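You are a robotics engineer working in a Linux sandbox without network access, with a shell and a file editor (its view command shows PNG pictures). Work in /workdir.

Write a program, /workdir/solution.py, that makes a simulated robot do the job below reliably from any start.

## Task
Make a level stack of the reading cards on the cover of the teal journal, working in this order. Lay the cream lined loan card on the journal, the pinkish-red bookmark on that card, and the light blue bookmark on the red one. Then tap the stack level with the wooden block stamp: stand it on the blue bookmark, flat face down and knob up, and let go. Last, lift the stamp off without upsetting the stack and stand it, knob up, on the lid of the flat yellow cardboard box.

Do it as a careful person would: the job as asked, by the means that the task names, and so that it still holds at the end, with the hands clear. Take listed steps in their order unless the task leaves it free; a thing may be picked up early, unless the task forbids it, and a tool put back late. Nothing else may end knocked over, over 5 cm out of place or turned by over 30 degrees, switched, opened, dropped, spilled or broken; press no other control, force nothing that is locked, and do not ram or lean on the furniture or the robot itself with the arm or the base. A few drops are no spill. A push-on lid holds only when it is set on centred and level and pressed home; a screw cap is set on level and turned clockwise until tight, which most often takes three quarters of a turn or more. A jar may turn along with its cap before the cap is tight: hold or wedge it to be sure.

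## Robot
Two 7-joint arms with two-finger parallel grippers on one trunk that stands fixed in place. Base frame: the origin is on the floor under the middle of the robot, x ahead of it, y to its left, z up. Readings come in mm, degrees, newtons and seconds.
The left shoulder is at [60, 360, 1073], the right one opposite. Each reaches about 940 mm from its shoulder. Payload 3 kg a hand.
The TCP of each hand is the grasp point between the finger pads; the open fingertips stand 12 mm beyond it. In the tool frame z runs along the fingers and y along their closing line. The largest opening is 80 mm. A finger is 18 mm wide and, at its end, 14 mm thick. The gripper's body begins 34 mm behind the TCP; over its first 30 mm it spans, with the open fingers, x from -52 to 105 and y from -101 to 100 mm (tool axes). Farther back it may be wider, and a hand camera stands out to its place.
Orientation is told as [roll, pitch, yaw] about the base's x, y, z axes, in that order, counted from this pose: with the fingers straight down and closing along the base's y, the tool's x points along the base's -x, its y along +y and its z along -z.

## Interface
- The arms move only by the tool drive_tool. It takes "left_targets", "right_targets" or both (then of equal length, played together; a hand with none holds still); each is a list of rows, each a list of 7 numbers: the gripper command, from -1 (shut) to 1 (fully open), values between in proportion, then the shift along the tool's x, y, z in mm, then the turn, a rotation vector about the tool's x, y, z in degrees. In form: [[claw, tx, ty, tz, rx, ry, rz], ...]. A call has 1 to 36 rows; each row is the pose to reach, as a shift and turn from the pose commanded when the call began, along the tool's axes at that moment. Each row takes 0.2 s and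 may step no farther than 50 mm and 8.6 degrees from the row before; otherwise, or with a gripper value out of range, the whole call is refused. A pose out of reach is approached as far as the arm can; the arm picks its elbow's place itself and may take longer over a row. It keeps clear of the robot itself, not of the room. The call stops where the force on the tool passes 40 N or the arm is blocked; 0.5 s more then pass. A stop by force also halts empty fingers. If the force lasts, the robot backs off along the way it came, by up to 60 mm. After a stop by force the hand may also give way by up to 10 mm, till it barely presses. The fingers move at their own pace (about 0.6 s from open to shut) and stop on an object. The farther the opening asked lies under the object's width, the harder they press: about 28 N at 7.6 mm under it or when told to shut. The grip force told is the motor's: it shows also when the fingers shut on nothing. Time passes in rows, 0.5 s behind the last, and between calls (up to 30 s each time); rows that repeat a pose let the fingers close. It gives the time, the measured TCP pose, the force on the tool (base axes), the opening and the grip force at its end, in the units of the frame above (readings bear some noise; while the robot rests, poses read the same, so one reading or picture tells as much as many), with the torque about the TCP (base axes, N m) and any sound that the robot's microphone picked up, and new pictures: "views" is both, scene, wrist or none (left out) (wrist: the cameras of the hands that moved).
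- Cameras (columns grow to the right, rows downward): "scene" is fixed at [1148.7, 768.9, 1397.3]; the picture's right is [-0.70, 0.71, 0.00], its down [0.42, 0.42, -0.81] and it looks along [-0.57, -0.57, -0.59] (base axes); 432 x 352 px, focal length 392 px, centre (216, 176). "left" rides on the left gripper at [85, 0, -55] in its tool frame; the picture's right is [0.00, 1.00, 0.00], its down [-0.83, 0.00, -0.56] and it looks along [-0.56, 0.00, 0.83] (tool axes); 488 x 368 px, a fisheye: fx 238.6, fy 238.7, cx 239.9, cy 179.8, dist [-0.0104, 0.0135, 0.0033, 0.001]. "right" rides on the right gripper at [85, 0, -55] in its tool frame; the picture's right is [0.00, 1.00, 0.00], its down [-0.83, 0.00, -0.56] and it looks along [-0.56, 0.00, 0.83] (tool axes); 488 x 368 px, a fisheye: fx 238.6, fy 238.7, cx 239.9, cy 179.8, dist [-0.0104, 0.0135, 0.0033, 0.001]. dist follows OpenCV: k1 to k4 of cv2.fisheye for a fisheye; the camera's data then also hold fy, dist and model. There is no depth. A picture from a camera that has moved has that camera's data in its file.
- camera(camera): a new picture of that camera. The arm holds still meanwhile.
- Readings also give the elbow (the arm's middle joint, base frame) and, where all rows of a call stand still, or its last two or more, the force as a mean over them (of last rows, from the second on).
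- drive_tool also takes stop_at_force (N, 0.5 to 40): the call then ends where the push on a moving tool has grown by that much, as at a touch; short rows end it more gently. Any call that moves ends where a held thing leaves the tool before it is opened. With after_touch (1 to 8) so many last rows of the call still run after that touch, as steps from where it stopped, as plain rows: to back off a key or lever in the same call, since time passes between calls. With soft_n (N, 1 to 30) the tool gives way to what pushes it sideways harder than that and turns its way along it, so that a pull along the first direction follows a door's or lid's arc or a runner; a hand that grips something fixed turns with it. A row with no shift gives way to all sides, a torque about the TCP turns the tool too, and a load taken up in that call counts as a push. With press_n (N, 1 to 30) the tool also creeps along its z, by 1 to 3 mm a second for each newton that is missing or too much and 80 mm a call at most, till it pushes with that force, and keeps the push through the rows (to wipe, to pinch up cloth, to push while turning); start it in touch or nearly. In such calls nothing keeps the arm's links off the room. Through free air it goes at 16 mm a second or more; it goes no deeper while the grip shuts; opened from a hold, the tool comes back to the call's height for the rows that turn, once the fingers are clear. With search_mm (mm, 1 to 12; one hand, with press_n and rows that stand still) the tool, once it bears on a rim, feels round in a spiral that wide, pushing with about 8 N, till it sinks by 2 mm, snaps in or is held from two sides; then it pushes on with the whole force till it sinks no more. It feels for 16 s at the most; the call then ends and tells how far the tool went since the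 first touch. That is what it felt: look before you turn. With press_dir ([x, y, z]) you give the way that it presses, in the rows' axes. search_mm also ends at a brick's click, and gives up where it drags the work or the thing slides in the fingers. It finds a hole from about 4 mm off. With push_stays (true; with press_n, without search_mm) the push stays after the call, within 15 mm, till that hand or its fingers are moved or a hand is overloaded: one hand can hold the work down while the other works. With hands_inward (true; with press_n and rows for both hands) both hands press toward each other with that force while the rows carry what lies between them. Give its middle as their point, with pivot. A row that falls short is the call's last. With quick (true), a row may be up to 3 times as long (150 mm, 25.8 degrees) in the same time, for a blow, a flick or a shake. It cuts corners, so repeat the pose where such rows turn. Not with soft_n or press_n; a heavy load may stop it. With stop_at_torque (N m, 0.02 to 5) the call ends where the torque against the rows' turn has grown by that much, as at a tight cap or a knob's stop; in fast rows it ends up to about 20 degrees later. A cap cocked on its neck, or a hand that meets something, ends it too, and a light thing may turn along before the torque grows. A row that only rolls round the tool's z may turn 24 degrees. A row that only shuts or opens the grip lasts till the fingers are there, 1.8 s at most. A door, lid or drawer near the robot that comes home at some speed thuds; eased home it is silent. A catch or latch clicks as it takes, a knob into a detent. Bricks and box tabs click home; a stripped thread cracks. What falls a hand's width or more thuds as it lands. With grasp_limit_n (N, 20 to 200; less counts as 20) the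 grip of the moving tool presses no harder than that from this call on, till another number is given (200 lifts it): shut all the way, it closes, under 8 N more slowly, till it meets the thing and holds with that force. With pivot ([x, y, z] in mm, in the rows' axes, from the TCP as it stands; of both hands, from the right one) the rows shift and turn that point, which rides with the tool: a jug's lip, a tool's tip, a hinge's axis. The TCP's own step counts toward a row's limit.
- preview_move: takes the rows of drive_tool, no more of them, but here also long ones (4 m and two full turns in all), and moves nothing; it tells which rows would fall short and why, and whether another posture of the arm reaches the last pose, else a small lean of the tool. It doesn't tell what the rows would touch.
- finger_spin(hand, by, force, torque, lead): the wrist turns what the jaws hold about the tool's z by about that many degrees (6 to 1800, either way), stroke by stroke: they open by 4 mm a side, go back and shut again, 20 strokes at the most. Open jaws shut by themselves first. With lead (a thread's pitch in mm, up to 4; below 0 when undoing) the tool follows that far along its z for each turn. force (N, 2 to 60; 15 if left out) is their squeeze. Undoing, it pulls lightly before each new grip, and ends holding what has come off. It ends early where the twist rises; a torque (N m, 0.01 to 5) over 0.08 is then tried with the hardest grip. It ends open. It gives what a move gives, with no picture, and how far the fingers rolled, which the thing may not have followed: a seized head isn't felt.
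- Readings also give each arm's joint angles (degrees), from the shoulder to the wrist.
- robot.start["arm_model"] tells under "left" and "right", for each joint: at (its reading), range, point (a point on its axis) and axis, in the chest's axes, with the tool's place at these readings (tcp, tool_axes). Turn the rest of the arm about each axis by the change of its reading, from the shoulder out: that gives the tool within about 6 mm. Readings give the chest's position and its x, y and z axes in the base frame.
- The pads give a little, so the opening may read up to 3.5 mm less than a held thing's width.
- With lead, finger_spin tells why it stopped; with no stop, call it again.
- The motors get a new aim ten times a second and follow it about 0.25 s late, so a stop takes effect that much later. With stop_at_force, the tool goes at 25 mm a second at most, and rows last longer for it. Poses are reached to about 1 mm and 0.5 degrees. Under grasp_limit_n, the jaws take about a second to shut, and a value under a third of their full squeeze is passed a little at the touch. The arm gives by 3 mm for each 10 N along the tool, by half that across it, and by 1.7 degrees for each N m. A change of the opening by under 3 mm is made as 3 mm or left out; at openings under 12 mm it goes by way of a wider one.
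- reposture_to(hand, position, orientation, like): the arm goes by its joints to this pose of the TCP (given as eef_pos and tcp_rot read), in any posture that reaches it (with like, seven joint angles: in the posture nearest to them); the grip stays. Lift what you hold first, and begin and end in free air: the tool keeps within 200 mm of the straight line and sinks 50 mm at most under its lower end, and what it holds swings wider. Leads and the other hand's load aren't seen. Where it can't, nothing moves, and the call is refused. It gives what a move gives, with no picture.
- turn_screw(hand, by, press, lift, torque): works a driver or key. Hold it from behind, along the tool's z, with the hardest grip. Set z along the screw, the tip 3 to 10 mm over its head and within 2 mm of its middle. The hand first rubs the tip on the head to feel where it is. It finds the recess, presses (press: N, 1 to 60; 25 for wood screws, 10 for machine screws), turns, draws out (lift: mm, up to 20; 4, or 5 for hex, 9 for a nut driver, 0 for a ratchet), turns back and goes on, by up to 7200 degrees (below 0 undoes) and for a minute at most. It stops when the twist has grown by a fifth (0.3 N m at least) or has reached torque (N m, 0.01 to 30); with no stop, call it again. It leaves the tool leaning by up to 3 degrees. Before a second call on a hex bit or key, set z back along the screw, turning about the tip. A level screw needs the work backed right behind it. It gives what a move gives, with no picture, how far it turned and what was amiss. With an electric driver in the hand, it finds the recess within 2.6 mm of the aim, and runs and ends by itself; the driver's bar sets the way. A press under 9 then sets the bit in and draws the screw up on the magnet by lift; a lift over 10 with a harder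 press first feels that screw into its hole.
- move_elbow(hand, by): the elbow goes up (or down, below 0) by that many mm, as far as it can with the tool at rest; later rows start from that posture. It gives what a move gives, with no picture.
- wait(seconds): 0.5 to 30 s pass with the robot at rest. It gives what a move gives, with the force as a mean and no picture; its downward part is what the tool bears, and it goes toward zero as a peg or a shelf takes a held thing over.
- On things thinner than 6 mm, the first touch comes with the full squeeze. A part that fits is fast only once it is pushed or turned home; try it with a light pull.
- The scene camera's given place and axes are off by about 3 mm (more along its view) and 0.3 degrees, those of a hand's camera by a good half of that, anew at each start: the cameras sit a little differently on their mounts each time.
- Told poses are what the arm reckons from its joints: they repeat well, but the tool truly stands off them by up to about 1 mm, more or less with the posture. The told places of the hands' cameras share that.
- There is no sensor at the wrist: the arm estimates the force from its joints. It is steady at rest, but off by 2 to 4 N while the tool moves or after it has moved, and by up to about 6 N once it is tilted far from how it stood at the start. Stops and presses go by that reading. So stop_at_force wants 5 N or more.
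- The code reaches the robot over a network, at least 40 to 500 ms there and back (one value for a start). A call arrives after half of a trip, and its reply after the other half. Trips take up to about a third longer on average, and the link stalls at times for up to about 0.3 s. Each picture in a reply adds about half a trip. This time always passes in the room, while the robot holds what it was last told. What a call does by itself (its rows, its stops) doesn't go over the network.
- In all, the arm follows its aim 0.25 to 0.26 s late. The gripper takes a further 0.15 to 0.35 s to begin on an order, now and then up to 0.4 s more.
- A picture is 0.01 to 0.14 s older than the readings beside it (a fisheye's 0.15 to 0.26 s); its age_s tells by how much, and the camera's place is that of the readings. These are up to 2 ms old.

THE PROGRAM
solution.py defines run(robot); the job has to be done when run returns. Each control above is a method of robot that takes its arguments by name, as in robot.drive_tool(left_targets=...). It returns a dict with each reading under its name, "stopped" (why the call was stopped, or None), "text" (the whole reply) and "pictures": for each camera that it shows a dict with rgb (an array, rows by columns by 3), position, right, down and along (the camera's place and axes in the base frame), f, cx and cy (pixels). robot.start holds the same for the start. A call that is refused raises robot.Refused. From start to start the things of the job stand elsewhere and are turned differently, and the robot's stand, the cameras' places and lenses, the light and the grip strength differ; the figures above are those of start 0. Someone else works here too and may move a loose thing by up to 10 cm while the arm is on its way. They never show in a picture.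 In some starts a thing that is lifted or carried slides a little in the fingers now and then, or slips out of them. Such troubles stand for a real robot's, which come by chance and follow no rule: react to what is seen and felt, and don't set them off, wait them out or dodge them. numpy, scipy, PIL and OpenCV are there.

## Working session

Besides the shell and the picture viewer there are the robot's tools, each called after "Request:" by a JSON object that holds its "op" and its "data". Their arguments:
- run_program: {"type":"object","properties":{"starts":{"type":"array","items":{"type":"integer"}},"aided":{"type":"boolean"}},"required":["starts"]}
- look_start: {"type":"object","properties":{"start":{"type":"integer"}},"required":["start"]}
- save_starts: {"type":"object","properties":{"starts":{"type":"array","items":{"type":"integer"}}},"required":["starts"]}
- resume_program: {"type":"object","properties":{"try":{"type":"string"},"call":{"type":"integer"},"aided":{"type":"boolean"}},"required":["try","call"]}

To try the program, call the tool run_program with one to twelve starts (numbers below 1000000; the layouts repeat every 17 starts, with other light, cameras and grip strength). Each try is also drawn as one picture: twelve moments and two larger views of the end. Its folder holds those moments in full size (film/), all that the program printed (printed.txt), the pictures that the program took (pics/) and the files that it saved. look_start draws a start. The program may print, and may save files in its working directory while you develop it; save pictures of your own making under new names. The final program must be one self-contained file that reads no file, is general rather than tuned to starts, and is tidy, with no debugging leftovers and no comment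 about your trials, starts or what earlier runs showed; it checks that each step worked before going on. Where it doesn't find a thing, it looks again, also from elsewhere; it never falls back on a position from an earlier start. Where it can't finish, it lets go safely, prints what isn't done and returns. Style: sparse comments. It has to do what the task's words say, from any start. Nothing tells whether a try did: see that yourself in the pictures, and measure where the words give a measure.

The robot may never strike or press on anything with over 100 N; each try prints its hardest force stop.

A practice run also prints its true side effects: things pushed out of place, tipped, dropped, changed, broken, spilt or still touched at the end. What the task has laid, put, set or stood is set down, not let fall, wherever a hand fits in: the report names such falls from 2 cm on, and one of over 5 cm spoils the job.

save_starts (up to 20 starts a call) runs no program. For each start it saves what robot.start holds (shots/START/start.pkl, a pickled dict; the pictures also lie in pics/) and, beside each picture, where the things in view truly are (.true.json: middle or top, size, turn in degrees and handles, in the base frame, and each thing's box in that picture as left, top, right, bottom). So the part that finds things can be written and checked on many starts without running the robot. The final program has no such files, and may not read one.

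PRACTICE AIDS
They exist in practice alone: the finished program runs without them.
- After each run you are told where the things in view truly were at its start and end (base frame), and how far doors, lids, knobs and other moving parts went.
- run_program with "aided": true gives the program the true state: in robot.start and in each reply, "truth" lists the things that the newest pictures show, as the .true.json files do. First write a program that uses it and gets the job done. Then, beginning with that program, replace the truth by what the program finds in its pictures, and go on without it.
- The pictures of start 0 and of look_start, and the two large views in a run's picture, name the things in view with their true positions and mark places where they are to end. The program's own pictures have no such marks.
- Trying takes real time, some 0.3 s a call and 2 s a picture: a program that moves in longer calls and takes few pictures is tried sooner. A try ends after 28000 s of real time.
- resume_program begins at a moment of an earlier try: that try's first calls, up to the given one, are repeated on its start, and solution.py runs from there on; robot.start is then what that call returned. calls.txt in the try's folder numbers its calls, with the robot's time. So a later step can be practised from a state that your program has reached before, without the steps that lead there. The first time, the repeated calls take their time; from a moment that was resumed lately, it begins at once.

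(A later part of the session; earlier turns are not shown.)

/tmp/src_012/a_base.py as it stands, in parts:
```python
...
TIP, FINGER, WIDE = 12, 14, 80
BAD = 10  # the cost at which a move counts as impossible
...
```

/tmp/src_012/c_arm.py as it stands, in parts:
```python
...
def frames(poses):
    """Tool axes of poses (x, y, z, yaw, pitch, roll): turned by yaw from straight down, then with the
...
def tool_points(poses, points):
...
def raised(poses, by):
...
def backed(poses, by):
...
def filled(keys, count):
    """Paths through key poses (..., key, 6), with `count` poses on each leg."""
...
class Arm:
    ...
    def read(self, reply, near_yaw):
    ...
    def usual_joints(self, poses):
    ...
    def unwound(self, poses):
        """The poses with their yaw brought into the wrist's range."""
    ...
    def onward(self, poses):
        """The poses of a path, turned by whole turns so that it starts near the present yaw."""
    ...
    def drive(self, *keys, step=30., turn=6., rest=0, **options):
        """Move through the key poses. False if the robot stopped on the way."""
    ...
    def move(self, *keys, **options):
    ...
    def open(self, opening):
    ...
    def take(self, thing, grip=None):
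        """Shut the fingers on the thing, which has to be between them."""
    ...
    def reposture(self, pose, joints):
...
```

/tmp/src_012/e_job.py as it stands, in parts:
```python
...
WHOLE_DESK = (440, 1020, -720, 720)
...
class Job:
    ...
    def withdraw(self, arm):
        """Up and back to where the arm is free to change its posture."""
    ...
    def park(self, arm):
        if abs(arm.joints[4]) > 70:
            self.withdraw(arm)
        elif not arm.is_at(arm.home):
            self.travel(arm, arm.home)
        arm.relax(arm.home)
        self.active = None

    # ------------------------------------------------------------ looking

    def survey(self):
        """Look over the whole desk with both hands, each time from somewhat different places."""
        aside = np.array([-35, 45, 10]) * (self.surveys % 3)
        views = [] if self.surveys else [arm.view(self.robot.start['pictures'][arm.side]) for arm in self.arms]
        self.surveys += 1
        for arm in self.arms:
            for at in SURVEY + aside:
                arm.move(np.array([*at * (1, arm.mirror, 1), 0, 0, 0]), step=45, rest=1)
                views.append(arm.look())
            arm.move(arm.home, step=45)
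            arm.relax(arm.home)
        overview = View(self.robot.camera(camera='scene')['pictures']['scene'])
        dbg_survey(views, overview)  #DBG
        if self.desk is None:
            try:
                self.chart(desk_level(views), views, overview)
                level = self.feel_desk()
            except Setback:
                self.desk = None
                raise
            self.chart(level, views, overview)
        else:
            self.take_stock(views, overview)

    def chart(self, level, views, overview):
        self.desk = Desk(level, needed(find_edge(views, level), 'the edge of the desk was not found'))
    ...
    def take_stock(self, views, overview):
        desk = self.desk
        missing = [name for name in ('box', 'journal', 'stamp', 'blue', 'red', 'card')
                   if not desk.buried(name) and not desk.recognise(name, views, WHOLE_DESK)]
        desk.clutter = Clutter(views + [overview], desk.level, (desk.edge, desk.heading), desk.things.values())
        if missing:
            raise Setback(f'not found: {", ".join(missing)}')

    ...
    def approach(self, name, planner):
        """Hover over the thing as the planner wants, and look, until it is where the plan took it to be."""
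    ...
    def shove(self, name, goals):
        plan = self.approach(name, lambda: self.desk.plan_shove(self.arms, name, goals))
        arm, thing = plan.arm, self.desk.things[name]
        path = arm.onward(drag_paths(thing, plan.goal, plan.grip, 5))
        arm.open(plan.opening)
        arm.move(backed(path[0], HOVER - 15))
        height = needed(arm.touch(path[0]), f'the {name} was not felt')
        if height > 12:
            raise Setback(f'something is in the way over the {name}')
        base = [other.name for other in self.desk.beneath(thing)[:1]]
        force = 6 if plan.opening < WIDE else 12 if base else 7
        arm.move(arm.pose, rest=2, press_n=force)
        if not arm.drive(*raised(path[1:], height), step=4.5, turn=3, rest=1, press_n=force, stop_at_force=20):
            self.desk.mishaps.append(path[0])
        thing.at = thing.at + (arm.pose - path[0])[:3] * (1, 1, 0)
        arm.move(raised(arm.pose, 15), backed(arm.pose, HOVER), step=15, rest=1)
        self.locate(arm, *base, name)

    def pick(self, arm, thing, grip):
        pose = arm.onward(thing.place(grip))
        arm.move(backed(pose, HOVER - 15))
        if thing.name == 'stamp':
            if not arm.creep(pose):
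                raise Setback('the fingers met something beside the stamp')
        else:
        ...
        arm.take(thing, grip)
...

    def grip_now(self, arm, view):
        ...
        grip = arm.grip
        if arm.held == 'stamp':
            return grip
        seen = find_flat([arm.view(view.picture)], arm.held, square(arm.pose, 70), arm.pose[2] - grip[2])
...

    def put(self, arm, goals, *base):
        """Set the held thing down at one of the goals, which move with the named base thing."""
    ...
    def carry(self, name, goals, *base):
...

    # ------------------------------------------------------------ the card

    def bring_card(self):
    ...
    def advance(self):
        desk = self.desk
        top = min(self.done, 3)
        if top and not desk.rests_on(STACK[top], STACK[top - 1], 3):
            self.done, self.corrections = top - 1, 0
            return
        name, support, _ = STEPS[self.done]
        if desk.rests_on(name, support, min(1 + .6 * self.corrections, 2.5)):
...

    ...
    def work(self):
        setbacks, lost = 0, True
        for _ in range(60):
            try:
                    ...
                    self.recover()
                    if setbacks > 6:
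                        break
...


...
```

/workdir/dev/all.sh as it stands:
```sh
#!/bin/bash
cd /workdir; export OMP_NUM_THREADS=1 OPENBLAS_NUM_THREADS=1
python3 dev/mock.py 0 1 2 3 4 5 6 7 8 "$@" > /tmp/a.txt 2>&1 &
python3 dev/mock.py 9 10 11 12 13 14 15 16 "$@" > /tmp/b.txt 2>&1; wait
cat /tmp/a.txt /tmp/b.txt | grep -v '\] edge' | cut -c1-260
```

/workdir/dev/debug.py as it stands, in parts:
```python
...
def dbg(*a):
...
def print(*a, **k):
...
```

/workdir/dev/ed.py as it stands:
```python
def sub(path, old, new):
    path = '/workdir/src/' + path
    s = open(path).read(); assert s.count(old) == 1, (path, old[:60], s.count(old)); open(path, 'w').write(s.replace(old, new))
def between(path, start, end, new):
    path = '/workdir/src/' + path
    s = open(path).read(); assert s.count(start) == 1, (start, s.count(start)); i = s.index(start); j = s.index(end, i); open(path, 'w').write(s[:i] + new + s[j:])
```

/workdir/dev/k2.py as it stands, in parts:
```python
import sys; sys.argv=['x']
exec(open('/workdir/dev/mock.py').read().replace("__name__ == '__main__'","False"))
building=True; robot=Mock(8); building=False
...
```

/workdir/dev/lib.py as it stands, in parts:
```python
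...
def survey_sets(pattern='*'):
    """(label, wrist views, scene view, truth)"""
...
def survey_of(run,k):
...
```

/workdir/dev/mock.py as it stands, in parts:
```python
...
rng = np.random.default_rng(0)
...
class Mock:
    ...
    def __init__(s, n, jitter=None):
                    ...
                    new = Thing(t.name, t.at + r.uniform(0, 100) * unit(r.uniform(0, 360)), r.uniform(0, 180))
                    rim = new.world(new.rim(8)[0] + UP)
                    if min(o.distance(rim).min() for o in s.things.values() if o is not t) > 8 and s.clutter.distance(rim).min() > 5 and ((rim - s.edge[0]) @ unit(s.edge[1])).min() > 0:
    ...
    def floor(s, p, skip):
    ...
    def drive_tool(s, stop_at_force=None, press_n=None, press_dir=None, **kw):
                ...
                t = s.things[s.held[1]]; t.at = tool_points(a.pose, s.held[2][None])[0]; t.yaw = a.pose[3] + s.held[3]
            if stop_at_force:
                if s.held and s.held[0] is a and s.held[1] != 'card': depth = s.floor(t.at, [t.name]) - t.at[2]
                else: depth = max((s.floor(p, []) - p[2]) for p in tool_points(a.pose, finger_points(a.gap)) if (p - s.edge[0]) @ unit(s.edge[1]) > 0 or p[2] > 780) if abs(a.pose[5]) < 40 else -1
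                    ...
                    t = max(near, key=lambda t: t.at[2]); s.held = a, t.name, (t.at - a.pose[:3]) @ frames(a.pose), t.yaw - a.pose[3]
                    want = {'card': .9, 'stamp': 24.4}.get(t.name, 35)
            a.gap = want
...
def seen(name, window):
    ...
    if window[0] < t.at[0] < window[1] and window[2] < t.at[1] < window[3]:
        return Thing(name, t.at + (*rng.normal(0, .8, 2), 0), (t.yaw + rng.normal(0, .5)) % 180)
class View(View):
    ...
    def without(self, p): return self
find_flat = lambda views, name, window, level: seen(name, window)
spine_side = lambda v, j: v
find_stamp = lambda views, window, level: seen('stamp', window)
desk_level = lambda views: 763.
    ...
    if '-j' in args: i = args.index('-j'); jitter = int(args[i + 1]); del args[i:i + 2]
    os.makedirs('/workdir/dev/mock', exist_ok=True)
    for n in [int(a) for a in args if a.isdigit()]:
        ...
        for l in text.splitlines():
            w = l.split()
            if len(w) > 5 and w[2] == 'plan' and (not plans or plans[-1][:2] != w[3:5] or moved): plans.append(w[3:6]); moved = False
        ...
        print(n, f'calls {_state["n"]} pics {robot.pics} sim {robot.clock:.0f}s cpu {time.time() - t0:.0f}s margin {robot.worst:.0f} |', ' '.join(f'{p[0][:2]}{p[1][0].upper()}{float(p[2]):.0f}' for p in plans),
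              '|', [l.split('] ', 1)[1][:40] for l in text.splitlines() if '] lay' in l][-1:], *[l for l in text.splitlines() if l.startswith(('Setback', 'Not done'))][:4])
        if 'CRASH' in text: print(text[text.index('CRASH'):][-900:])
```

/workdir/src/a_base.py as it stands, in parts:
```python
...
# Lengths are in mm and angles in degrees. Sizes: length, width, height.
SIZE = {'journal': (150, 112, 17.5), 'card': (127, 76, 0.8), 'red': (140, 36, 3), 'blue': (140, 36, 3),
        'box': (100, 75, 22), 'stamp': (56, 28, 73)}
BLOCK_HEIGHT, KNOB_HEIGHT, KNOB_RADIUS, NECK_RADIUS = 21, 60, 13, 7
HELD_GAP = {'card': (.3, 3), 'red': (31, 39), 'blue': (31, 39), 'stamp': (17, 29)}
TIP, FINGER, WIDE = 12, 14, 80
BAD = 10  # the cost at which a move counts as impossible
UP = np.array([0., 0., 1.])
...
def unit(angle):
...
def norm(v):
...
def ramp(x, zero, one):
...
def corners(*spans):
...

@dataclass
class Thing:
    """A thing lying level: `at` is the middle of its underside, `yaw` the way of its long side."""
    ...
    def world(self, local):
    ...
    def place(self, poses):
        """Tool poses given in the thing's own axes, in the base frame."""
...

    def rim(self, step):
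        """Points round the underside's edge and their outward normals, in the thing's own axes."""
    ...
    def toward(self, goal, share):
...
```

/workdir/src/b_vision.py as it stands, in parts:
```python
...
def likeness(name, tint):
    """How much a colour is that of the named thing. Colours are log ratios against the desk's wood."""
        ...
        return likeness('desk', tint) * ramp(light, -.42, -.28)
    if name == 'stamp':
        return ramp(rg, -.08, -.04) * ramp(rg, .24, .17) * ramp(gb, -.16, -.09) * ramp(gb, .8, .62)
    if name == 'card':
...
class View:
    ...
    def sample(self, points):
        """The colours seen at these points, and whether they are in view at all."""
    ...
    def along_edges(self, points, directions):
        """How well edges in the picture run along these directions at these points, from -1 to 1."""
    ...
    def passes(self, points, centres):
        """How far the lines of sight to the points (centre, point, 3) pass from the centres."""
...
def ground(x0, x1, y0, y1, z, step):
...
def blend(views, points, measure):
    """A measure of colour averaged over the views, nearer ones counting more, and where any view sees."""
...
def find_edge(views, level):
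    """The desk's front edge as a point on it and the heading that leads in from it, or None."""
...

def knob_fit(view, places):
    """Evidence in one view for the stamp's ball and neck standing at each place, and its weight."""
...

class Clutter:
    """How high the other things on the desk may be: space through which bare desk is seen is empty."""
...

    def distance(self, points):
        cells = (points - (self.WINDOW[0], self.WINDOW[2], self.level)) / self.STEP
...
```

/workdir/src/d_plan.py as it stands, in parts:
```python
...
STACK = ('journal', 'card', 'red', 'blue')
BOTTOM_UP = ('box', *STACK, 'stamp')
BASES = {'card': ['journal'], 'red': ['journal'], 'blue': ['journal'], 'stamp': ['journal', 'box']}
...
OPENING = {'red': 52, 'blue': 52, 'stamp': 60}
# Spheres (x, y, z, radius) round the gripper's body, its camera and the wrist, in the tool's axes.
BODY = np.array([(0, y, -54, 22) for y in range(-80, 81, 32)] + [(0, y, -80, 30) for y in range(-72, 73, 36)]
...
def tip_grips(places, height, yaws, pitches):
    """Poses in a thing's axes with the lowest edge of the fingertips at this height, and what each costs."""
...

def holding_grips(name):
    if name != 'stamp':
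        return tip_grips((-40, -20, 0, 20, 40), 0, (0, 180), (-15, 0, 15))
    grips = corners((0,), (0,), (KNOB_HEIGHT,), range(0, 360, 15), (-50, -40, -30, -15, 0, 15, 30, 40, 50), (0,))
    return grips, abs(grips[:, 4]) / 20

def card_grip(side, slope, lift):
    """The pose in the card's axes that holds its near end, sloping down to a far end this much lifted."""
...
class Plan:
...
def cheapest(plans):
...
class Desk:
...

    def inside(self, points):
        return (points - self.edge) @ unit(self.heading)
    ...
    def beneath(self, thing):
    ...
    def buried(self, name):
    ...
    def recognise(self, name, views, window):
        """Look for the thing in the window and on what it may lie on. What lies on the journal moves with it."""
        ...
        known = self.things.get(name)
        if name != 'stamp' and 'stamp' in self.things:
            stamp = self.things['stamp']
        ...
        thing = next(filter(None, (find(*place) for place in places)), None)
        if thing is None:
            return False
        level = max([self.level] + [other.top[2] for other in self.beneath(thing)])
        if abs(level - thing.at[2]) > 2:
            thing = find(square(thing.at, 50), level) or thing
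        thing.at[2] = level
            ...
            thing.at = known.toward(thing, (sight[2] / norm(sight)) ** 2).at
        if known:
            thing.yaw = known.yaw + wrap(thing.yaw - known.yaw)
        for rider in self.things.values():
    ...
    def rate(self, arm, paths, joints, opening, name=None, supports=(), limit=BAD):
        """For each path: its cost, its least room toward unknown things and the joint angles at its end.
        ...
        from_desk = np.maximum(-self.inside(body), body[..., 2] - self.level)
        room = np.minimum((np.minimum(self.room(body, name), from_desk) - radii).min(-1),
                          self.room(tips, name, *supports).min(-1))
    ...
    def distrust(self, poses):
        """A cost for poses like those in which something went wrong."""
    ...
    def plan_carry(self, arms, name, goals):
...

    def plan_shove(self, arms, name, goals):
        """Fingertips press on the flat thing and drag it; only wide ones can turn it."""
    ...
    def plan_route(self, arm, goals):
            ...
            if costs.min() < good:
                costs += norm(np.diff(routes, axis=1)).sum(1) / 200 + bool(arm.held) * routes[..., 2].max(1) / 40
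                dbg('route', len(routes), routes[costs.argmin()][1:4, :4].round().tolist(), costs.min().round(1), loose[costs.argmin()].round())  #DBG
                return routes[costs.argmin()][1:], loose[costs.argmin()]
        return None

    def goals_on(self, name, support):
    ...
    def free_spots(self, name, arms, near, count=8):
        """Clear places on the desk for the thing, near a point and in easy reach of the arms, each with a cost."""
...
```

```bash
cd /workdir && cat dev/t13.py; python3 - <<'P'
exec(open('/workdir/dev/ed.py').read())
sub('a_base.py', '''SIZE = {'journal': (150, 112, 17.5), 'card': (127, 76, 0.8), 'red': (140, 36, 3), 'blue': (140, 36, 3),
        'box': (100, 75, 22), 'stamp': (56, 28, 73)}
BLOCK_HEIGHT, KNOB_HEIGHT, KNOB_RADIUS, NECK_RADIUS = 21, 60, 13, 7
HELD_GAP = {'card': (.3, 3), 'red': (31, 39), 'blue': (31, 39), 'stamp': (17, 29)}
''', '''FALLEN = 'fallen stamp'
SIZE = {'journal': (150, 112, 17.5), 'card': (127, 76, 0.8), 'red': (140, 36, 3), 'blue': (140, 36, 3),
        'box': (100, 75, 22), 'stamp': (56, 28, 73), FALLEN: (73, 56, 28)}
BLOCK_HEIGHT, KNOB_HEIGHT, KNOB_RADIUS, NECK_RADIUS = 21, 60, 13, 7
FALLEN_KNOB, FALLEN_BLOCK = 23.5, -26  # their places along a fallen stamp
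HELD_GAP = {'card': (.3, 3), 'red': (31, 39), 'blue': (31, 39), 'stamp': (17, 29), FALLEN: (17, 60)}
''')
between('a_base.py', '''    def rim(self, step):''', '''    def distance''', '''    def outline(self, step):
        return self.world(rim(self.size, step)[0])

''')
sub('a_base.py', '''@dataclass
class Thing:''', '''def rim(size, step):
    """Points round a rectangle of this size, and their outward normals."""
    points, normals = [], []
    for axis, sign in product((0, 1), (-1, 1)):
        count = max(3, int(size[1 - axis] / step))
        side = np.zeros((count, 3))
        side[:, axis] = sign * size[axis] / 2
        side[:, 1 - axis] = np.linspace(-1, 1, count) * (size[1 - axis] / 2 - 3)
        points.append(side)
        normals.append(np.tile(sign * np.eye(3)[axis], (count, 1)))
    return np.vstack(points), np.vstack(normals)


@dataclass
class Thing:''')
between('b_vision.py', 'def knob_fit', 'class Clutter', '''def knob_line(name, places, yaws):
    """The middle of the stamp's ball over each place, and the way that the knob points."""
    if name == FALLEN:
        return places + KNOB_RADIUS * UP, unit(yaws)
    return places + KNOB_HEIGHT * UP, np.tile(UP, (len(yaws), 1))


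def knob_fit(view, name, places, yaws):
    """Evidence in one view for the stamp's ball and neck at each place, and its weight."""
    ball, axis = knob_line(name, places, yaws)
    ray = (ball - view.eye) / norm(ball - view.eye)[:, None]
    across = np.cross(axis, ray)[:, None]
    across /= norm(across)[..., None] + 1e-9
    angles = np.radians(np.linspace(-140, 140, 17))[:, None]
    outward = np.sin(angles) * across + np.cos(angles) * np.cross(ray[:, None], across)
    sides, depths = corners((-NECK_RADIUS, NECK_RADIUS), (33, 27, 21, 15)).T[..., None]
    stem = ball[:, None] - depths * axis[:, None]
    neck = stem + sides * across
    agreement = np.hstack([view.along_edges(ball[:, None] + KNOB_RADIUS * outward, np.cross(ray[:, None], outward)),
                           view.along_edges(neck, axis[:, None])])
    used = np.hstack([np.ones(outward.shape[:2]), view.passes(neck, ball) > KNOB_RADIUS])
    tint, seen = view.sample(np.concatenate([ball[:, None] + .7 * KNOB_RADIUS * outward[:, ::2], stem[:, :3]], 1))
    fit = np.average(agreement, 1, used) - .5 * (1 - likeness('stamp', tint).mean(1))
    return fit, seen.all(1) * view.weight(ball)


def block_fit(view, name, places, yaws):
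    """The same for the edges of the stamp's block."""
    ball, axis = knob_line(name, places, yaws)
    size = np.array(SIZE[name], float)
    size[0 if name == FALLEN else 2] = BLOCK_HEIGHT
    edge, outward = rim(size, 6)
    axes = np.stack([unit(yaws), unit(yaws + 90), np.tile(UP, (len(yaws), 1))], 1)
    middle = (places + (FALLEN_BLOCK - FALLEN_KNOB) * axis * (1, 1, 0))[:, None]
    feet, normals = middle + edge @ axes, outward @ axes
    facing = ((view.eye - feet) * normals).sum(2) > .25 * norm(view.eye - feet)
    points = np.concatenate([feet + size[2] * UP, feet + UP], 1)
    agreement = view.along_edges(points, np.tile(np.cross(UP, normals), (1, 2, 1)))
    used = np.hstack([np.ones_like(facing), facing])
    for depth, radius in ((0, KNOB_RADIUS), (18, NECK_RADIUS), (29, NECK_RADIUS)):
        used &= view.passes(points, ball - depth * axis) > radius + 1
    tint, seen = view.sample(middle + (.7 * edge[::2]) @ axes + size[2] * UP)
    fit = (agreement * used).sum(1) / (used.sum(1) + 1) - .5 * (1 - likeness('stamp', tint).mean(1))
    return fit, (seen.mean(1) > .6) * view.weight(places)


def find_stamp(views, name, window, level):
    """The stamp, standing or fallen as the name says, at this level somewhere in the window, or None."""
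    def over_views(fit, tries):
        total, weights = np.zeros((2, len(tries)))
        for view in views:
            near = view.sample(tries[:, :3])[1] & (view.weight(tries[:, :3]) > .3)
            if near.any():
                value, weight = fit(view, name, tries[near, :3], tries[near, 3])
                total[near] += value * weight
                weights[near] += weight
        return total / (weights + .15)

    def best_of(tries, count, fits=(knob_fit, block_fit)):
        scores = np.mean([over_views(fit, tries) for fit in fits], 0)
        return tries[np.argsort(-scores)[:count]], scores.max()
    places = ground(*window, level, 2 if len(views) < 4 else 3).reshape(-1, 3)
    for height in (KNOB_RADIUS,) if name == FALLEN else (KNOB_HEIGHT, BLOCK_HEIGHT):
        places = places[blend(views, places + height * UP, lambda tint: likeness('stamp', tint))[0] > .5]
        if not len(places):
            return None
    ways, spread = (range(0, 360, 60), 30) if name == FALLEN else ([90], 90)
    tries = np.array([(*at[:3], way + turn) for way in ways
                      for at in best_of(np.insert(places, 3, way, 1), 200, [knob_fit])[0]
                      for turn in range(-spread, spread, 10)])
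    for step, count in ((2, 12), (1, 6), (1, 3), (.5, 1)):
        nudges = corners(*[(-step, 0, step)] * 2, (0,), (-2 * step, 0, 2 * step))
        tries = np.unique((best_of(tries, count)[0][:, None] + nudges).reshape(-1, 4), axis=0)
    (best,), score = best_of(tries, 1)
    dbg(name, round(score, 2), best.round(1))  #DBG
    return Thing(name, best[:3] - (name == FALLEN) * FALLEN_KNOB * unit(best[3]), best[3]) if score > .38 else None


''')
P
grep -n "rim" src/*.py | grep -v "^src/a_base"
```

```text
__name__='x'; exec(open('/workdir/dev/t11.py').read())
got=[]; dbg=lambda *a: got.append(a[1:]); G=ground
def both(V,win,level,t):
    global ground
    ground=G; got.clear(); find_stamp(V,win,level); a=got[0] if got else (0,np.zeros(4))
    def ground(*w):
        g=G(*w).reshape(-1,3); return g[norm((g-t)[:,:2])>40]
    got.clear(); find_stamp(V,win,level); ground=G
    return a,(got[0] if got else (0,np.zeros(4)))
C=list(stamp_cases())
def close(show=True):
    R=[]
    for n,k,v,t,aim,pose in C:
        v.__dict__.pop('edges',None)
        near=norm((t-aim)[:2])<30
        a,b=both([v],square(aim,190 if t[2]<770 or not near else 140),t[2] if near else 760.,t)
        R.append((n,k,a[0] if near else np.nan,norm((a[1][:3]-t)[:2]) if near else np.nan,b[0]))
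    R=np.array(R)
    if show: print(' | '.join('%d.%d %.2f e%.0f f%.2f'%tuple(r) for r in R))
    print('true min %.2f mean %.3f err mean %.1f max %.0f false max %.2f mean %.2f'%(np.nanmin(R[:,2]),np.nanmean(R[:,2]),np.nanmean(R[:,3]),np.nanmax(R[:,3]),R[:,4].max(),R[:,4].mean()))
def far():
    for lab,V,S,T in survey_sets():
        t=np.array([*T['stamp'][0],760]); t0=time.time(); a,b=both(V,WHOLE_DESK,760.,t)
        print(lab[-2:],'%.2f e%.0f f%.2f'%(a[0],norm((a[1][:3]-t)[:2]),b[0]),b[1][:2].round(),'%.1fs'%((time.time()-t0)/2),end=' | ')
if len(sys.argv)>1: exec(sys.argv[1])
src/b_vision.py:180:    rim, outward = thing.rim(6)
src/b_vision.py:185:        points, normals = thing.world(rim), outward @ thing.axes
src/b_vision.py:305:    edge, outward = rim(size, 6)
src/c_arm.py:193:        rim = thing.world(thing.rim(18)[0])
src/c_arm.py:194:        self.load = (np.vstack([rim, rim + height * UP]) - self.pose[:3]) @ frames(self.pose)
src/d_plan.py:193:            rims = np.array([thing.toward(goal, share).world(thing.rim(10)[0] + UP / 2) for share in np.linspace(0, 1, 7)])
src/d_plan.py:194:            for room, scale in ((self.room(rims, name, *supports), BAD), (self.clutter.distance(rims), 4)):
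src/d_plan.py:276:        rims = np.array([spot.world(thing.rim(20)[0] + UP) for spot in spots])
src/d_plan.py:278:        room = np.minimum(self.room(rims, name), self.clutter.distance(rims)).min(1)
src/d_plan.py:279:        costs = (penalty(room, 100 if name == 'stamp' else 50) + penalty(self.inside(rims).min(1), 25)
src/e_job.py:255:        places = [(place, cost) for place, cost in places if desk.room(place.world(place.rim(20)[0]), 'card').min() > 15]
```

```bash
cd /workdir && python3 - <<'P'
exec(open('/workdir/dev/ed.py').read())
sub('b_vision.py', "    rim, outward = thing.rim(6)\n", "    border, outward = rim(thing.size, 6)\n")
sub('b_vision.py', "thing.world(rim), outward @ thing.axes", "thing.world(border), outward @ thing.axes")
sub('c_arm.py', '''        rim = thing.world(thing.rim(18)[0])
        self.load = (np.vstack([rim, rim + height * UP])''', '''        outline = thing.outline(18)
        self.load = (np.vstack([outline, outline + height * UP])''')
sub('d_plan.py', "thing.toward(goal, share).world(thing.rim(10)[0] + UP / 2) for", "thing.toward(goal, share).outline(10) + UP / 2 for")
sub('d_plan.py', "spot.world(thing.rim(20)[0] + UP)", "spot.outline(20) + UP")
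sub('e_job.py', "place.world(place.rim(20)[0])", "place.outline(20)")
between('d_plan.py', "BOTTOM_UP = (", "# Spheres", '''STAMPS = ('stamp', FALLEN)
BOTTOM_UP = ('box', *STACK, *STAMPS)
BASES = {'card': ['journal'], 'red': ['journal'], 'blue': ['journal'], 'stamp': ['journal', 'box'],
         FALLEN: ['journal', 'box']}
HOVER, CARRY, OVERHANG = 70, 20, 40
OPENING = {'red': 52, 'blue': 52, 'stamp': 60, FALLEN: WIDE}
''')
sub('d_plan.py', '''def holding_grips(name):
''', '''def holding_grips(name):
    if name == FALLEN:
        return tip_grips((FALLEN_BLOCK,), 4, (0, 180), (-25, -12, 0, 12, 25))
''')
sub('d_plan.py', '''def card_grip(side''', '''def righting_grips(pitch):
    """One hold on the knob, in the axes of the stamp while it lies and once it stands."""
    return backed(np.array([(FALLEN_KNOB, 0, KNOB_RADIUS + 1, 0, pitch, 0), (0, 0, KNOB_HEIGHT, -90, pitch + 90, 0)]), 4)


def card_grip(side''')
sub('d_plan.py', '''            if name == 'stamp':
                return find_stamp(views, window, level)''', '''            if name in STAMPS:
                return find_stamp(views, name, window, level)''')
sub('d_plan.py', "if name != 'stamp' and 'stamp' in self.things:", "if name not in STAMPS and 'stamp' in self.things:")
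sub('d_plan.py', '''        if thing is None:
            return False
        level = max(''', '''        if thing is None:
            return False
        for other in STAMPS if name in STAMPS else ():
            self.things.pop(other, None)
        level = max(''')
sub('d_plan.py', '''        if known:
            thing.yaw''', '''        if known and name != FALLEN:
            thing.yaw''')
sub('d_plan.py', '''        room = np.minimum((np.minimum(self.room(body, name), from_desk) - radii).min(-1),''',
'''        from_parked_arm = norm(np.maximum((body - (500, -280 * arm.mirror, 1000)) * (1, arm.mirror, -1), 0))
        room = np.minimum((np.min([self.room(body, name), from_desk, from_parked_arm], 0) - radii).min(-1),''')
sub('d_plan.py', '''    def plan_shove(''', '''    def plan_righting(self, arms, fallen):
        """Take the fallen stamp by its knob and swing it upright, to a goal in the air."""
        plans = []
        supports = [other.name for other in self.beneath(fallen)]
        goals = [Thing('stamp', fallen.world((FALLEN_KNOB, 0, CARRY)), fallen.yaw + 90 + turn)
                 for turn in range(-150, 151, 30)]
        for arm, pitch in product(arms, (-45, -38)):
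            grip, upright = righting_grips(pitch)
            pose = fallen.place(grip)
            paths = filled([(backed(pose, HOVER), pose, raised(pose, CARRY), goal.place(upright)) for goal in goals], 4)
            paths += arm.unwound(pose) - pose
            costs = self.rate(arm, paths, arm.usual_joints(paths[:, 0]), OPENING['stamp'], FALLEN, supports)[0]
            costs += self.distrust(paths[:, 4]) + (norm(paths[:, 0] - arm.pose) + norm(paths[:, -1] - paths[:, 0])) / 150
            plans.append(Plan(costs.min(), arm, grip, goals[costs.argmin()], OPENING['stamp']))
        return cheapest(plans)

    def plan_shove(''')
sub('d_plan.py', '''                costs += norm(np.diff(routes, axis=1)).sum(1) / 200 + bool(arm.held) * routes[..., 2].max(1) / 40
''', '''                costs += norm(np.diff(routes, axis=1)).sum(1) / 200
                if arm.held:
                    over_desk = self.inside(tool_points(routes, arm.load)).mean(2).min(1)
                    costs += routes[..., 2].max(1) / 40 + 4 * ramp(over_desk, 30, 0)
''')
sub('e_job.py', '''        missing = [name for name in ('box', 'journal', 'stamp', 'blue', 'red', 'card')
                   if not desk.buried(name) and not desk.recognise(name, views, WHOLE_DESK)]
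''', '''        missing = [name for name in ('box', 'journal', 'stamp', 'blue', 'red', 'card')
                   if not (desk.buried(name) or desk.recognise(name, views, WHOLE_DESK)
                           or name == 'stamp' and desk.recognise(FALLEN, views, WHOLE_DESK))]
''')
sub('e_job.py', "force = 6 if plan.opening < WIDE", "force = 5 if plan.opening < WIDE")
sub('e_job.py', '''        arm.move(raised(arm.pose, 15), backed(arm.pose, HOVER), step=15, rest=1)
''', '''        above = backed(arm.pose, HOVER)
        arm.drive(raised(arm.pose, 15), step=8)
        arm.move(above, step=15, rest=1)
''')
sub('e_job.py', "        if thing.name == 'stamp':\n            if not arm.creep", "        if thing.name in STAMPS:\n            if not arm.creep")
sub('e_job.py', "        if arm.held == 'stamp':\n            return grip", "        if arm.held in STAMPS:\n            return grip")
sub('e_job.py', '''    # ------------------------------------------------------------ the card
''', '''    def stand_up(self):
        """One move that gets the fallen stamp nearer to standing."""
        desk = self.desk
        fallen = desk.things[FALLEN]
        plan = desk.plan_righting(self.arms, fallen)
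        if plan is None or plan.cost > BAD:
            spots = [(spot, cost + there.cost) for spot, cost in desk.free_spots(FALLEN, [], fallen.at, 12)
                     if (there := desk.plan_righting(self.arms, spot)) and (plan is None or there.cost < plan.cost - 5)]
            if plan is None or desk.plan_carry(self.arms, FALLEN, spots):
                self.carry(FALLEN, lambda: spots)
                return
        plan = self.approach(FALLEN, lambda: desk.plan_righting(self.arms, desk.things[FALLEN]))
        arm, upright = plan.arm, righting_grips(plan.grip[4])[1]
        self.pick(arm, desk.things[FALLEN], plan.grip)
        arm.move(arm.onward(plan.goal.place(upright)), turn=4)
        del desk.things[FALLEN]
        desk.things['stamp'], arm.held, arm.grip = plan.goal, 'stamp', upright
        spots = desk.free_spots('stamp', [arm], plan.goal.at, 20)
        self.put(arm, lambda: spots)

    # ------------------------------------------------------------ the card
''')
sub('e_job.py', '''        self.withdraw(arm)
        arm.open(30)
        arm.reposture(take[0], posture)
''', '''        self.withdraw(arm)
        arm.open(30)
        try:
            arm.reposture(take[0], posture)
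        except self.robot.Refused:
            self.desk.mishaps += [take[2]] * 2
            return
''')
sub('e_job.py', '''        top = min(self.done, 3)
        if top and''', '''        top = min(self.done, 3)
        if FALLEN in desk.things:
            self.stand_up()
            return
        if top and''')
sub('e_job.py', "if setbacks > 6:", "if setbacks > 11:")
sub('e_job.py', "for _ in range(60):", "for _ in range(70):")
P
sed -i "s/find_stamp(V,win,level)/find_stamp(V,'stamp',win,level)/g" dev/t13.py
cat > /tmp/t.py <<'P'
exec(open('/workdir/dev/lib.py').read())
for k in (5,6,7,4,1):
    V,S=survey_of('012*43',k); t0=time.time(); print(find_stamp(V,FALLEN,WHOLE_DESK,760.), time.time()-t0); find_stamp(V,'stamp',WHOLE_DESK,760.)
P
export OMP_NUM_THREADS=1; python3 dev/t13.py 'close(False); far()' > /tmp/a.txt 2>&1 & python3 /tmp/t.py; wait; cat /tmp/a.txt
```

```text
[0 0s] fallen stamp 0.44 [ 755. -266.  760.  -23.]
Thing(name='fallen stamp', at=array([ 733.36813594, -256.81781848,  760.        ]), yaw=np.float64(-23.0)) 9.091309309005737
[0 0s] stamp 0.26 [582.5 708.  760.   94. ]
[0 0s] fallen stamp 0.39 [ 755. -266.  760.  -23.]
Thing(name='fallen stamp', at=array([ 733.36813594, -256.81781848,  760.        ]), yaw=np.float64(-23.0)) 8.184224605560303
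[0 0s] stamp 0.4 [ 890.5 -259.5  760.     5. ]
[0 0s] fallen stamp 0.44 [ 755.5 -266.   760.   -24. ]
Thing(name='fallen stamp', at=array([ 734.03168175, -256.44168889,  760.        ]), yaw=np.float64(-24.0)) 9.85170865058899
[0 0s] stamp 0.29 [1002.5 -461.5  760.   173. ]
[0 0s] fallen stamp 0.24 [1002. -395.  760.  173.]
None 10.011528968811035
[0 0s] stamp 0.47 [724.5 216.  760.  160. ]
[0 0s] fallen stamp 0.22 [759.5 301.  760.  -31. ]
None 11.57709264755249
[0 0s] stamp 0.43 [737.5 306.5 760.  173. ]
true min 0.45 mean 0.662 err mean 3.5 max 10 false max 0.34 mean 0.26
17 0.53 e2 f0.35 [ 936. -126.] 2.3s | 18 0.51 e0 f0.27 [ 966. -431.] 2.1s | 19 0.54 e0 f0.29 [ 910. -173.] 2.0s | 20 0.62 e7 f0.31 [ 848. -345.] 1.9s | 21 0.52 e3 f0.28 [1006. -382.] 2.1s | 22 0.57 e2 f0.26 [ 974. -394.] 2.1s | 23 0.47 e2 f0.29 [ 914. -449.] 2.2s | 24 0.55 e2 f0.32 [ 908. -157.] 2.1s | 25 0.53 e2 f0.28 [ 986. -416.] 2.1s | 26 0.54 e2 f0.24 [ 986. -471.] 2.0s | 27 0.52 e3 f0.28 [951. 382.] 2.1s | 28 0.56 e2 f0.28 [ 980. -319.] 2.0s | 29 0.55 e3 f0.25 [ 982. -465.] 2.1s | 30 0.48 e3 f0.23 [ 932. -574.] 2.0s | 31 0.54 e2 f0.29 [1016. -374.] 1.9s | 32 0.47 e1 f0.21 [488. 608.] 1.8s | 33 0.51 e7 f0.25 [620. 635.] 2.2s | 34 0.58 e0 f0.22 [531. 713.] 2.1s | 35 0.52 e3 f0.27 [ 969. -431.] 2.1s | 36 0.50 e3 f0.23 [ 966. -628.] 2.0s | 37 0.59 e2 f0.25 [601. 629.] 2.1s | 38 0.53 e2 f0.30 [1000. -383.] 1.9s | 40 0.49 e2 f0.25 [544. 592.] 2.3s | 42 0.55 e3 f0.26 [ 997. -403.] 2.1s | 43 0.43 e1 f0.26 [584. 646.] 1.9s | 49 0.49 e2 f0.21 [ 978. -566.] 2.0s | 
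```

```bash
cd /workdir && cat > /tmp/t.py <<'P'
exec(open('/workdir/dev/lib.py').read()); import re
dbg=lambda *a:None
F={m[0]:(float(m[1]),float(m[2]),float(m[3])) for m in re.findall(r'(\d\d) 0\.\d+ e\d+ f(\S+) \[\s*(\S+)\s+(\S+)\]',open('/tmp/a.txt').read())}
F['43']=(.4,890,-259)
for lab,V,S,T in survey_sets():
    th=[Thing(k,np.array([*v[0],760.]),v[1]) for k,v in T.items() if k!='stamp']
    c=Clutter(V+[S],760.,find_edge(V,760.),th); f=F[lab[-2:]]
    d=lambda p:c.distance(np.array([[*p,760+h] for h in (40,100)])).round()
    print(lab[-2:],d(T['stamp'][0]),'false',f[0],d(f[1:]),end=' | ')
P
OMP_NUM_THREADS=1 python3 /tmp/t.py
```

```text
17 [17. 27.] false 0.35 [14. 16.] | 18 [33. 86.] false 0.27 [-21. -21.] | 19 [39. 94.] false 0.29 [16. 21.] | 20 [33. 50.] false 0.31 [ 7. 19.] | 21 [65. 98.] false 0.28 [-47. -40.] | 22 [32. 69.] false 0.26 [-37. -37.] | 23 [33. 88.] false 0.29 [-29. -29.] | 24 [36. 83.] false 0.32 [11. 15.] | 25 [41. 79.] false 0.28 [-44. -40.] | 26 [ 44. 100.] false 0.24 [-1. -1.] | 27 [40. 76.] false 0.28 [-8.  7.] | 28 [40. 81.] false 0.28 [-13. -13.] | 29 [33. 92.] false 0.25 [-25. -24.] | 30 [130. 150.] false 0.23 [-46. -46.] | 31 [65. 86.] false 0.29 [-44. -44.] | 32 [39. 90.] false 0.21 [241. 241.] | 33 [34. 59.] false 0.25 [267. 273.] | 34 [26. 32.] false 0.22 [ 74. 116.] | 35 [31. 87.] false 0.27 [-32. -29.] | 36 [39. 81.] false 0.23 [-61. -34.] | 37 [33. 62.] false 0.25 [130. 156.] | 38 [57. 92.] false 0.3 [-6. -6.] | 40 [37. 84.] false 0.25 [239. 239.] | 42 [37. 74.] false 0.26 [-10. -10.] | 43 [106. 129.] false 0.4 [ 7. 12.] | 49 [44. 73.] false 0.21 [-35.   6.] | 
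```

```bash
cd /workdir && python3 - <<'P'
exec(open('/workdir/dev/ed.py').read())
sub('b_vision.py', '''def find_stamp(views, name, window, level):
    """The stamp, standing or fallen as the name says, at this level somewhere in the window, or None."""''',
'''def find_stamp(views, name, places):
    """The stamp, standing or fallen as the name says, with its ball over one of these places, or None."""''')
sub('b_vision.py', '''    places = ground(*window, level, 2 if len(views) < 4 else 3).reshape(-1, 3)
''', '')
sub('b_vision.py', "if score > .38 else None", "if score > .36 else None")
sub('d_plan.py', '''                return find_stamp(views, name, window, level)''', '''                grid = ground(*window, level, 2 if len(views) < 4 else 3)
                return find_stamp(views, name, grid[self.clutter.distance(grid + KNOB_HEIGHT * UP) > KNOB_RADIUS])''')
sub('e_job.py', '''        self.take_stock(views, overview)

    def take_stock''', '''        self.desk.map_clutter(views + [overview])
        self.take_stock(views, overview)

    def take_stock''')
sub('e_job.py', "        desk.clutter = Clutter(views + [overview], desk.level, (desk.edge, desk.heading), desk.things.values())\n", "        desk.map_clutter(views + [overview])\n")
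sub('d_plan.py', '''    def inside(self, points):''', '''    def map_clutter(self, views):
        self.clutter = Clutter(views, self.level, (self.edge, self.heading), self.things.values())

    def inside(self, points):''')
import re
p='/workdir/dev/mock.py'; s=open(p).read()
s=s.replace("rim = new.world(new.rim(8)[0] + UP)","rim = new.outline(8) + UP")
s=s.replace("find_flat = lambda views, name, window, level: seen(name, window)","find_flat = lambda views, name, window, level, known=None: seen(name, window)")
s=s.replace("find_stamp = lambda views, window, level: seen('stamp', window)","find_stamp = lambda views, name, places: seen(name, (-1e4, 1e4, -1e4, 1e4)) if name in robot.things and len(places) and norm((places - robot.things[name].world(((name == FALLEN) * FALLEN_KNOB, 0, 0)))[:, :2]).min() < 6 else None")
s=s.replace("(t.yaw + rng.normal(0, .5)) % 180)","(t.yaw + rng.normal(0, .5)) % (360 if name == FALLEN else 180))")
s=s.replace("""            if stop_at_force:
""","""                if t.name == FALLEN and a.pose[4] > 40:
                    del s.things[FALLEN]; t = s.things['stamp'] = Thing('stamp', backed(a.pose, -4)[:3] - 60 * UP, a.pose[3] + 90)
                    s.held = a, 'stamp', (t.at - a.pose[:3]) @ frames(a.pose), 90; print('[0 0s] plan UP right 0'); print('stop_at_force')
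                if SLIP and not stop_at_force and norm(a.pose[:2] - old[:2]) > 8 and rng.random() < SLIP * (3 if t.name == 'stamp' else 1):
                    s.held = None; a.gap = 0; stopped = 'left the tool'
                    if t.name == 'stamp':
                        del s.things['stamp']
                        for _ in range(500):
                            new = Thing(FALLEN, (t.at + rng.uniform(0, 90) * unit(rng.uniform(0, 360))) * (1, 1, 0) + 760 * UP, rng.uniform(0, 360)); o = new.outline(8) + UP
                            if min(x.distance(o).min() for x in s.things.values()) > 0 and s.clutter.distance(o).min() > 0 and ((o - s.edge[0]) @ unit(s.edge[1])).min() > 0: break
                        s.things[FALLEN] = new; print('fell', new)
                    else: t.at[2] = s.floor(t.at, [t.name])
                    break
            if stop_at_force and not press_n:
""")
s=s.replace("want = {'card': .9, 'stamp': 24.4}.get(t.name, 35)","want = {'card': .9, 'stamp': 24.4, FALLEN: 24.4}.get(t.name, 35)")
s=s.replace("    os.makedirs(","    SLIP = 0\n    if '-s' in args: i = args.index('-s'); SLIP = .015; rng = np.random.default_rng(int(args[i + 1])); del args[i:i + 2]\n    os.makedirs(")
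s=s.replace("if l.startswith(('Setback', 'Not done'))][:4]","if l.startswith(('Setback', 'Not done')) and 'slipped' not in l][:3]")
open(p,'w').write(s)
P
time dev/all.sh -s 1
```

```text
Traceback (most recent call last):
  File "/workdir/dev/mock.py", line 143, in <module>
    print(n, f'calls {_state["n"]} pics {robot.pics} sim {robot.clock:.0f}s cpu {time.time() - t0:.0f}s margin {robot.worst:.0f} |', ' '.join(f'{p[0][:2]}{p[1][0].upper()}{float(p[2]):.0f}' for p in plans),
                                                                                                                                     ~~~~~~~~^^^^^^^^^^^^^^^^^^^^^^^^^^^^^^^^^^^^^^^^^^^^^^^^^^^^^^^^^^^^^^^^
  File "/workdir/dev/mock.py", line 143, in <genexpr>
    print(n, f'calls {_state["n"]} pics {robot.pics} sim {robot.clock:.0f}s cpu {time.time() - t0:.0f}s margin {robot.worst:.0f} |', ' '.join(f'{p[0][:2]}{p[1][0].upper()}{float(p[2]):.0f}' for p in plans),
                                                                                                                                                                            ~~~~~^^^^^^
ValueError: could not convert string to float: 'left'
Traceback (most recent call last):
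  File "/workdir/dev/mock.py", line 143, in <module>
    print(n, f'calls {_state["n"]} pics {robot.pics} sim {robot.clock:.0f}s cpu {time.time() - t0:.0f}s margin {robot.worst:.0f} |', ' '.join(f'{p[0][:2]}{p[1][0].upper()}{float(p[2]):.0f}' for p in plans),
                                                                                                                                     ~~~~~~~~^^^^^^^^^^^^^^^^^^^^^^^^^^^^^^^^^^^^^^^^^^^^^^^^^^^^^^^^^^^^^^^^
  File "/workdir/dev/mock.py", line 143, in <genexpr>
    print(n, f'calls {_state["n"]} pics {robot.pics} sim {robot.clock:.0f}s cpu {time.time() - t0:.0f}s margin {robot.worst:.0f} |', ' '.join(f'{p[0][:2]}{p[1][0].upper()}{float(p[2]):.0f}' for p in plans),
                                                                                                                                                                            ~~~~~^^^^^^
ValueError: could not convert string to float: 'right'
real	0m20.568s
user	0m36.119s
sys	0m0.271s
```

```bash
cd /workdir && sed -i "s/            w = l.split()/            w = l.replace('fallen stamp', 'fallen').split()/" dev/mock.py && time dev/all.sh -s 1
```

```text
0 calls 339 pics 64 sim 538s cpu 18s margin 12 | caL1 caL1 reL2 blL9 stL9 faL8 UPR0 stL3 faL11 faL2 UPR0 stL3 faL10 faL2 UPR0 | ['lay [0.] [675. 191. 777.] -47'] Setback: the left arm has no way to go Setback: the left arm has no way to go Setback: the left ar
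1 calls 265 pics 43 sim 407s cpu 16s margin 12 | caL1 caL1 reL2 blL2 stL4 stR8 faR11 faR2 UPR0 stR4 | ['lay [0.] [597.  62. 777.] -65'] Setback: the right arm has no way to go Setback: the right arm has no way to go Setback: the right arm has no way to go
2 calls 218 pics 34 sim 342s cpu 11s margin 3 | caL1 caL1 caL0 reR8 blR2 stR3 faR11 UPR0 | ['lay [3.] [584.  38. 777.] 72'] Setback: the right arm has no way to go Setback: the right arm has no way to go Setback: the right arm has no way to go
3 calls 490 pics 117 sim 824s cpu 33s margin 17 | caL1 reL2 blL4 stL5 faL4 UPR0 stL2 faL4 UPR0 stL2 faL12 faL2 UPR0 stL3 faL21 faR5 UPR0 stR2 stR3 faR12 faR2 UPR0 stR2 faR12 faR2 UPR0 stR2 | ['lay [0.] [681. -45. 777.] -98']
4 calls 400 pics 130 sim 607s cpu 33s margin 14 | caL1 caL1 caL2 caL1 caL3 reL16 blL7 stL2 stR8 | ['lay [0.] [645. 172. 777.] -92'] Setback: there is no way to handle the fallen stamp Setback: there is no way to handle the fallen stamp Setback: there is no way
5 calls 228 pics 35 sim 352s cpu 10s margin 0 | caL1 caL1 reL2 blL3 blL7 stL3 stR9 | ['lay [0.] [577. 187. 777.] -84'] Setback: the right arm has no way to go Setback: the right arm has no way to go Setback: the right arm has no way to go
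6 calls 416 pics 135 sim 611s cpu 34s margin 16 | caL1 caL1 reL3 blL3 stL9 stR9 faR14 faR2 UPR0 stR2 faR4 UPR0 stR2 | ['lay [0.] [784.  86. 777.] 2'] Setback: there is no way to handle the fallen stamp Setback: there is no way to handle the fallen stamp Setbac
7 calls 223 pics 35 sim 334s cpu 10s margin 13 | caL1 caL1 reL2 blL6 stL3 faL7 UPR0 stL2 | ['lay [0.] [632. 194. 777.] -98'] Setback: the left arm has no way to go Setback: the left arm has no way to go Setback: the left arm has no way to go
8 calls 225 pics 48 sim 381s cpu 15s margin 13 | caL3 caL2 caL2 caL2 reL2 blL7 stL2 stR8 faR13 faR2 UPR0 stR2 | ['lay [0.] [662. 181. 777.] 4']
9 calls 242 pics 38 sim 378s cpu 13s margin 14 | caL1 caL2 reL4 blR7 stL7 stR6 faR7 UPR0 stR2 | ['lay [0.] [692. -30. 777.] -116'] Setback: the right arm has no way to go Setback: the right arm has no way to go Setback: the right arm has no way to go
10 calls 279 pics 72 sim 460s cpu 19s margin 15 | caL1 caL2 reL2 reR9 blR3 stR6 faL28 faR7 UPR0 stR2 stR4 | ['lay [0.] [615. 172. 777.] -121'] Setback: there is no way to handle the fallen stamp Setback: there is no way to handle the fallen stamp
11 calls 377 pics 116 sim 568s cpu 30s margin 12 | caL1 caL1 caL1 reL2 blL3 stL1 faR7 UPR0 stR4 faL12 faL2 UPR0 stL2 | ['lay [6.] [645. 250. 777.] -44'] Setback: the left arm has no way to go Setback: the left arm has no way to go Setback: there is no way to h
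12 calls 236 pics 37 sim 374s cpu 11s margin 0 | caL1 caL1 caL0 reL3 blR10 stL8 stL7 faR8 UPR0 | ['lay [3.] [695. 104. 777.] -48'] Setback: the right arm has no way to go Setback: the right arm has no way to go Setback: the right arm has no way to go
13 calls 296 pics 69 sim 503s cpu 20s margin 9 | caL1 caL3 caL1 reL2 blL8 stL1 stL4 faR4 UPR0 stR2 faR14 faL5 UPR0 faR4 UPR0 stR2 | ['lay [0.] [616. 194. 777.] -82']
14 calls 242 pics 56 sim 393s cpu 12s margin 18 | caL1 caL1 caL0 reL4 blL18 blL6 stL2 faL20 faL3 UPR0 stL2 stL4 | ['lay [3.] [652. 279. 777.] -105']
15 calls 404 pics 102 sim 666s cpu 20s margin 0 | caL3 caL1 reL6 blL7 stL2 faL11 faL2 UPR0 stL2 stR10 faR5 UPR0 stR4 faR6 faR4 UPR0 stR5 faR4 UPR0 stR6 | ['lay [0.5] [649. 193. 777.] 1'] Setback: the right arm met something
16 calls 335 pics 80 sim 547s cpu 19s margin 17 | caL1 caL1 reL3 blL3 blL8 blL8 stL13 faL15 faL2 UPR0 stL2 stL7 faL22 faL2 UPR0 stL6 | ['lay [1.7] [653. 242. 777.] -144']
real	3m18.676s
user	5m55.324s
sys	0m1.884s
```

```bash
cd /workdir && for n in 0 1 2 5 7 9 12; do echo "== $n"; grep -m1 -B7 "no way to go" dev/mock/$n.txt | grep -v "picture\|route" | sed -E 's/ +/ /g; s/F \[0 0 0\] //' | cut -c1-130 | tail -5; done
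```

```text
== 0
Setback: the stamp slipped from the fingers
[278 471s] l 5 [592.9 384. 842.2 -82.6 52. -0. ] gap 60.0 q [ -76 52 60 126 11 39 -114] 
[279 473s] l 5 [587.8 423. 872.9 -82.6 52. -0. ] gap 60.0 q [ -81 48 63 125 11 45 -114] 
[280 474s] l 5 [587.8 423. 912.9 -82.6 52. -0. ] gap 60.0 q [ -85 45 67 126 13 48 -112] 
Setback: the left arm has no way to go
== 1
[198 333s] r 9 {'stop_at_force': 5} [ 735.6 -437.9 841.7 -41.5 30. 0. ] gap 24.4 q [ 48 58 -53 109 60 19 6] touch
[199 334s] r 1 [ 735.6 -437.9 842.1 -41.5 30. -0. ] gap 24.4 q [ 49 58 -53 109 59 19 6] 
[200 336s] r 5 [ 735.6 -437.9 842.1 -41.5 30. 0. ] gap 60.0 q [ 49 58 -53 109 59 19 6] 
[201 338s] r 8 [ 709.4 -414.6 902.7 -41.5 30. -0. ] gap 60.0 q [ 59 51 -62 117 55 23 9] 
Setback: the right arm has no way to go
== 2
Setback: the stamp slipped from the fingers
[152 270s] r 5 [ 696.5 -124.5 842.2 92.6 52. 0. ] gap 60.0 q [-48 88 73 100 -39 41 -71] 
[153 272s] r 5 [ 698.3 -163.8 872.9 92.6 52. 0. ] gap 60.0 q [-54 86 76 102 -38 46 -72] 
[154 273s] r 5 [ 698.3 -163.8 912.9 92.6 52. 0. ] gap 60.0 q [-55 83 79 103 -36 47 -70] 
Setback: the right arm has no way to go
== 5
Setback: the stamp slipped from the fingers
[161 270s] r 5 [585. 48.5 866.7 -0.5 30. 0. ] gap 60.0 q [ 86 44 -45 116 25 12 31] 
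[162 272s] r 5 [560. 48.7 910. -0.5 30. 0. ] gap 60.0 q [ 95 38 -53 121 22 16 34] 
[163 274s] r 5 [560. 48.7 950. -0.5 30. 0. ] gap 60.0 q [100 35 -59 121 20 20 34] 
Setback: the right arm has no way to go
== 7
Setback: the stamp slipped from the fingers
[158 265s] l 5 [625.3 119.1 864. -38.7 -0. 0. ] gap 60.0 q [-28 46 57 110 -49 53 14] 
[159 267s] l 6 [625.3 119.1 914. -38.7 -0. 0. ] gap 60.0 q [-32 42 62 110 -44 57 12] 
[160 269s] l 5 [625.3 119.1 954. -38.7 -0. 0. ] gap 60.0 q [-34 39 66 109 -41 60 10] 
Setback: the left arm has no way to go
== 9
Setback: the stamp slipped from the fingers
[179 311s] r 5 [ 631.7 -261.9 848.3 77. -0. 0. ] gap 60.0 q [-50 49 63 117 -58 53 -31] 
[180 313s] r 6 [ 631.7 -261.9 898.3 77. -0. 0. ] gap 60.0 q [-54 46 69 117 -53 57 -34] 
[181 314s] r 5 [ 631.7 -261.9 938.3 77. -0. 0. ] gap 60.0 q [-57 43 74 116 -49 60 -36] 
Setback: the right arm has no way to go
== 12
[172 305s] r 19 [ 679.7 -198.7 822. -9.1 7. 0. ] gap 24.4 q [ 1 35 14 111 -21 30 39] 
[0 0s] plan UP right 0
stop_at_force
[173 309s] r 19 [ 678.4 -198.5 842.2 51.5 52. -0. ] gap 24.4 q [-24 51 23 110 -83 -28 24] 
Setback: the right arm has no way to go
```

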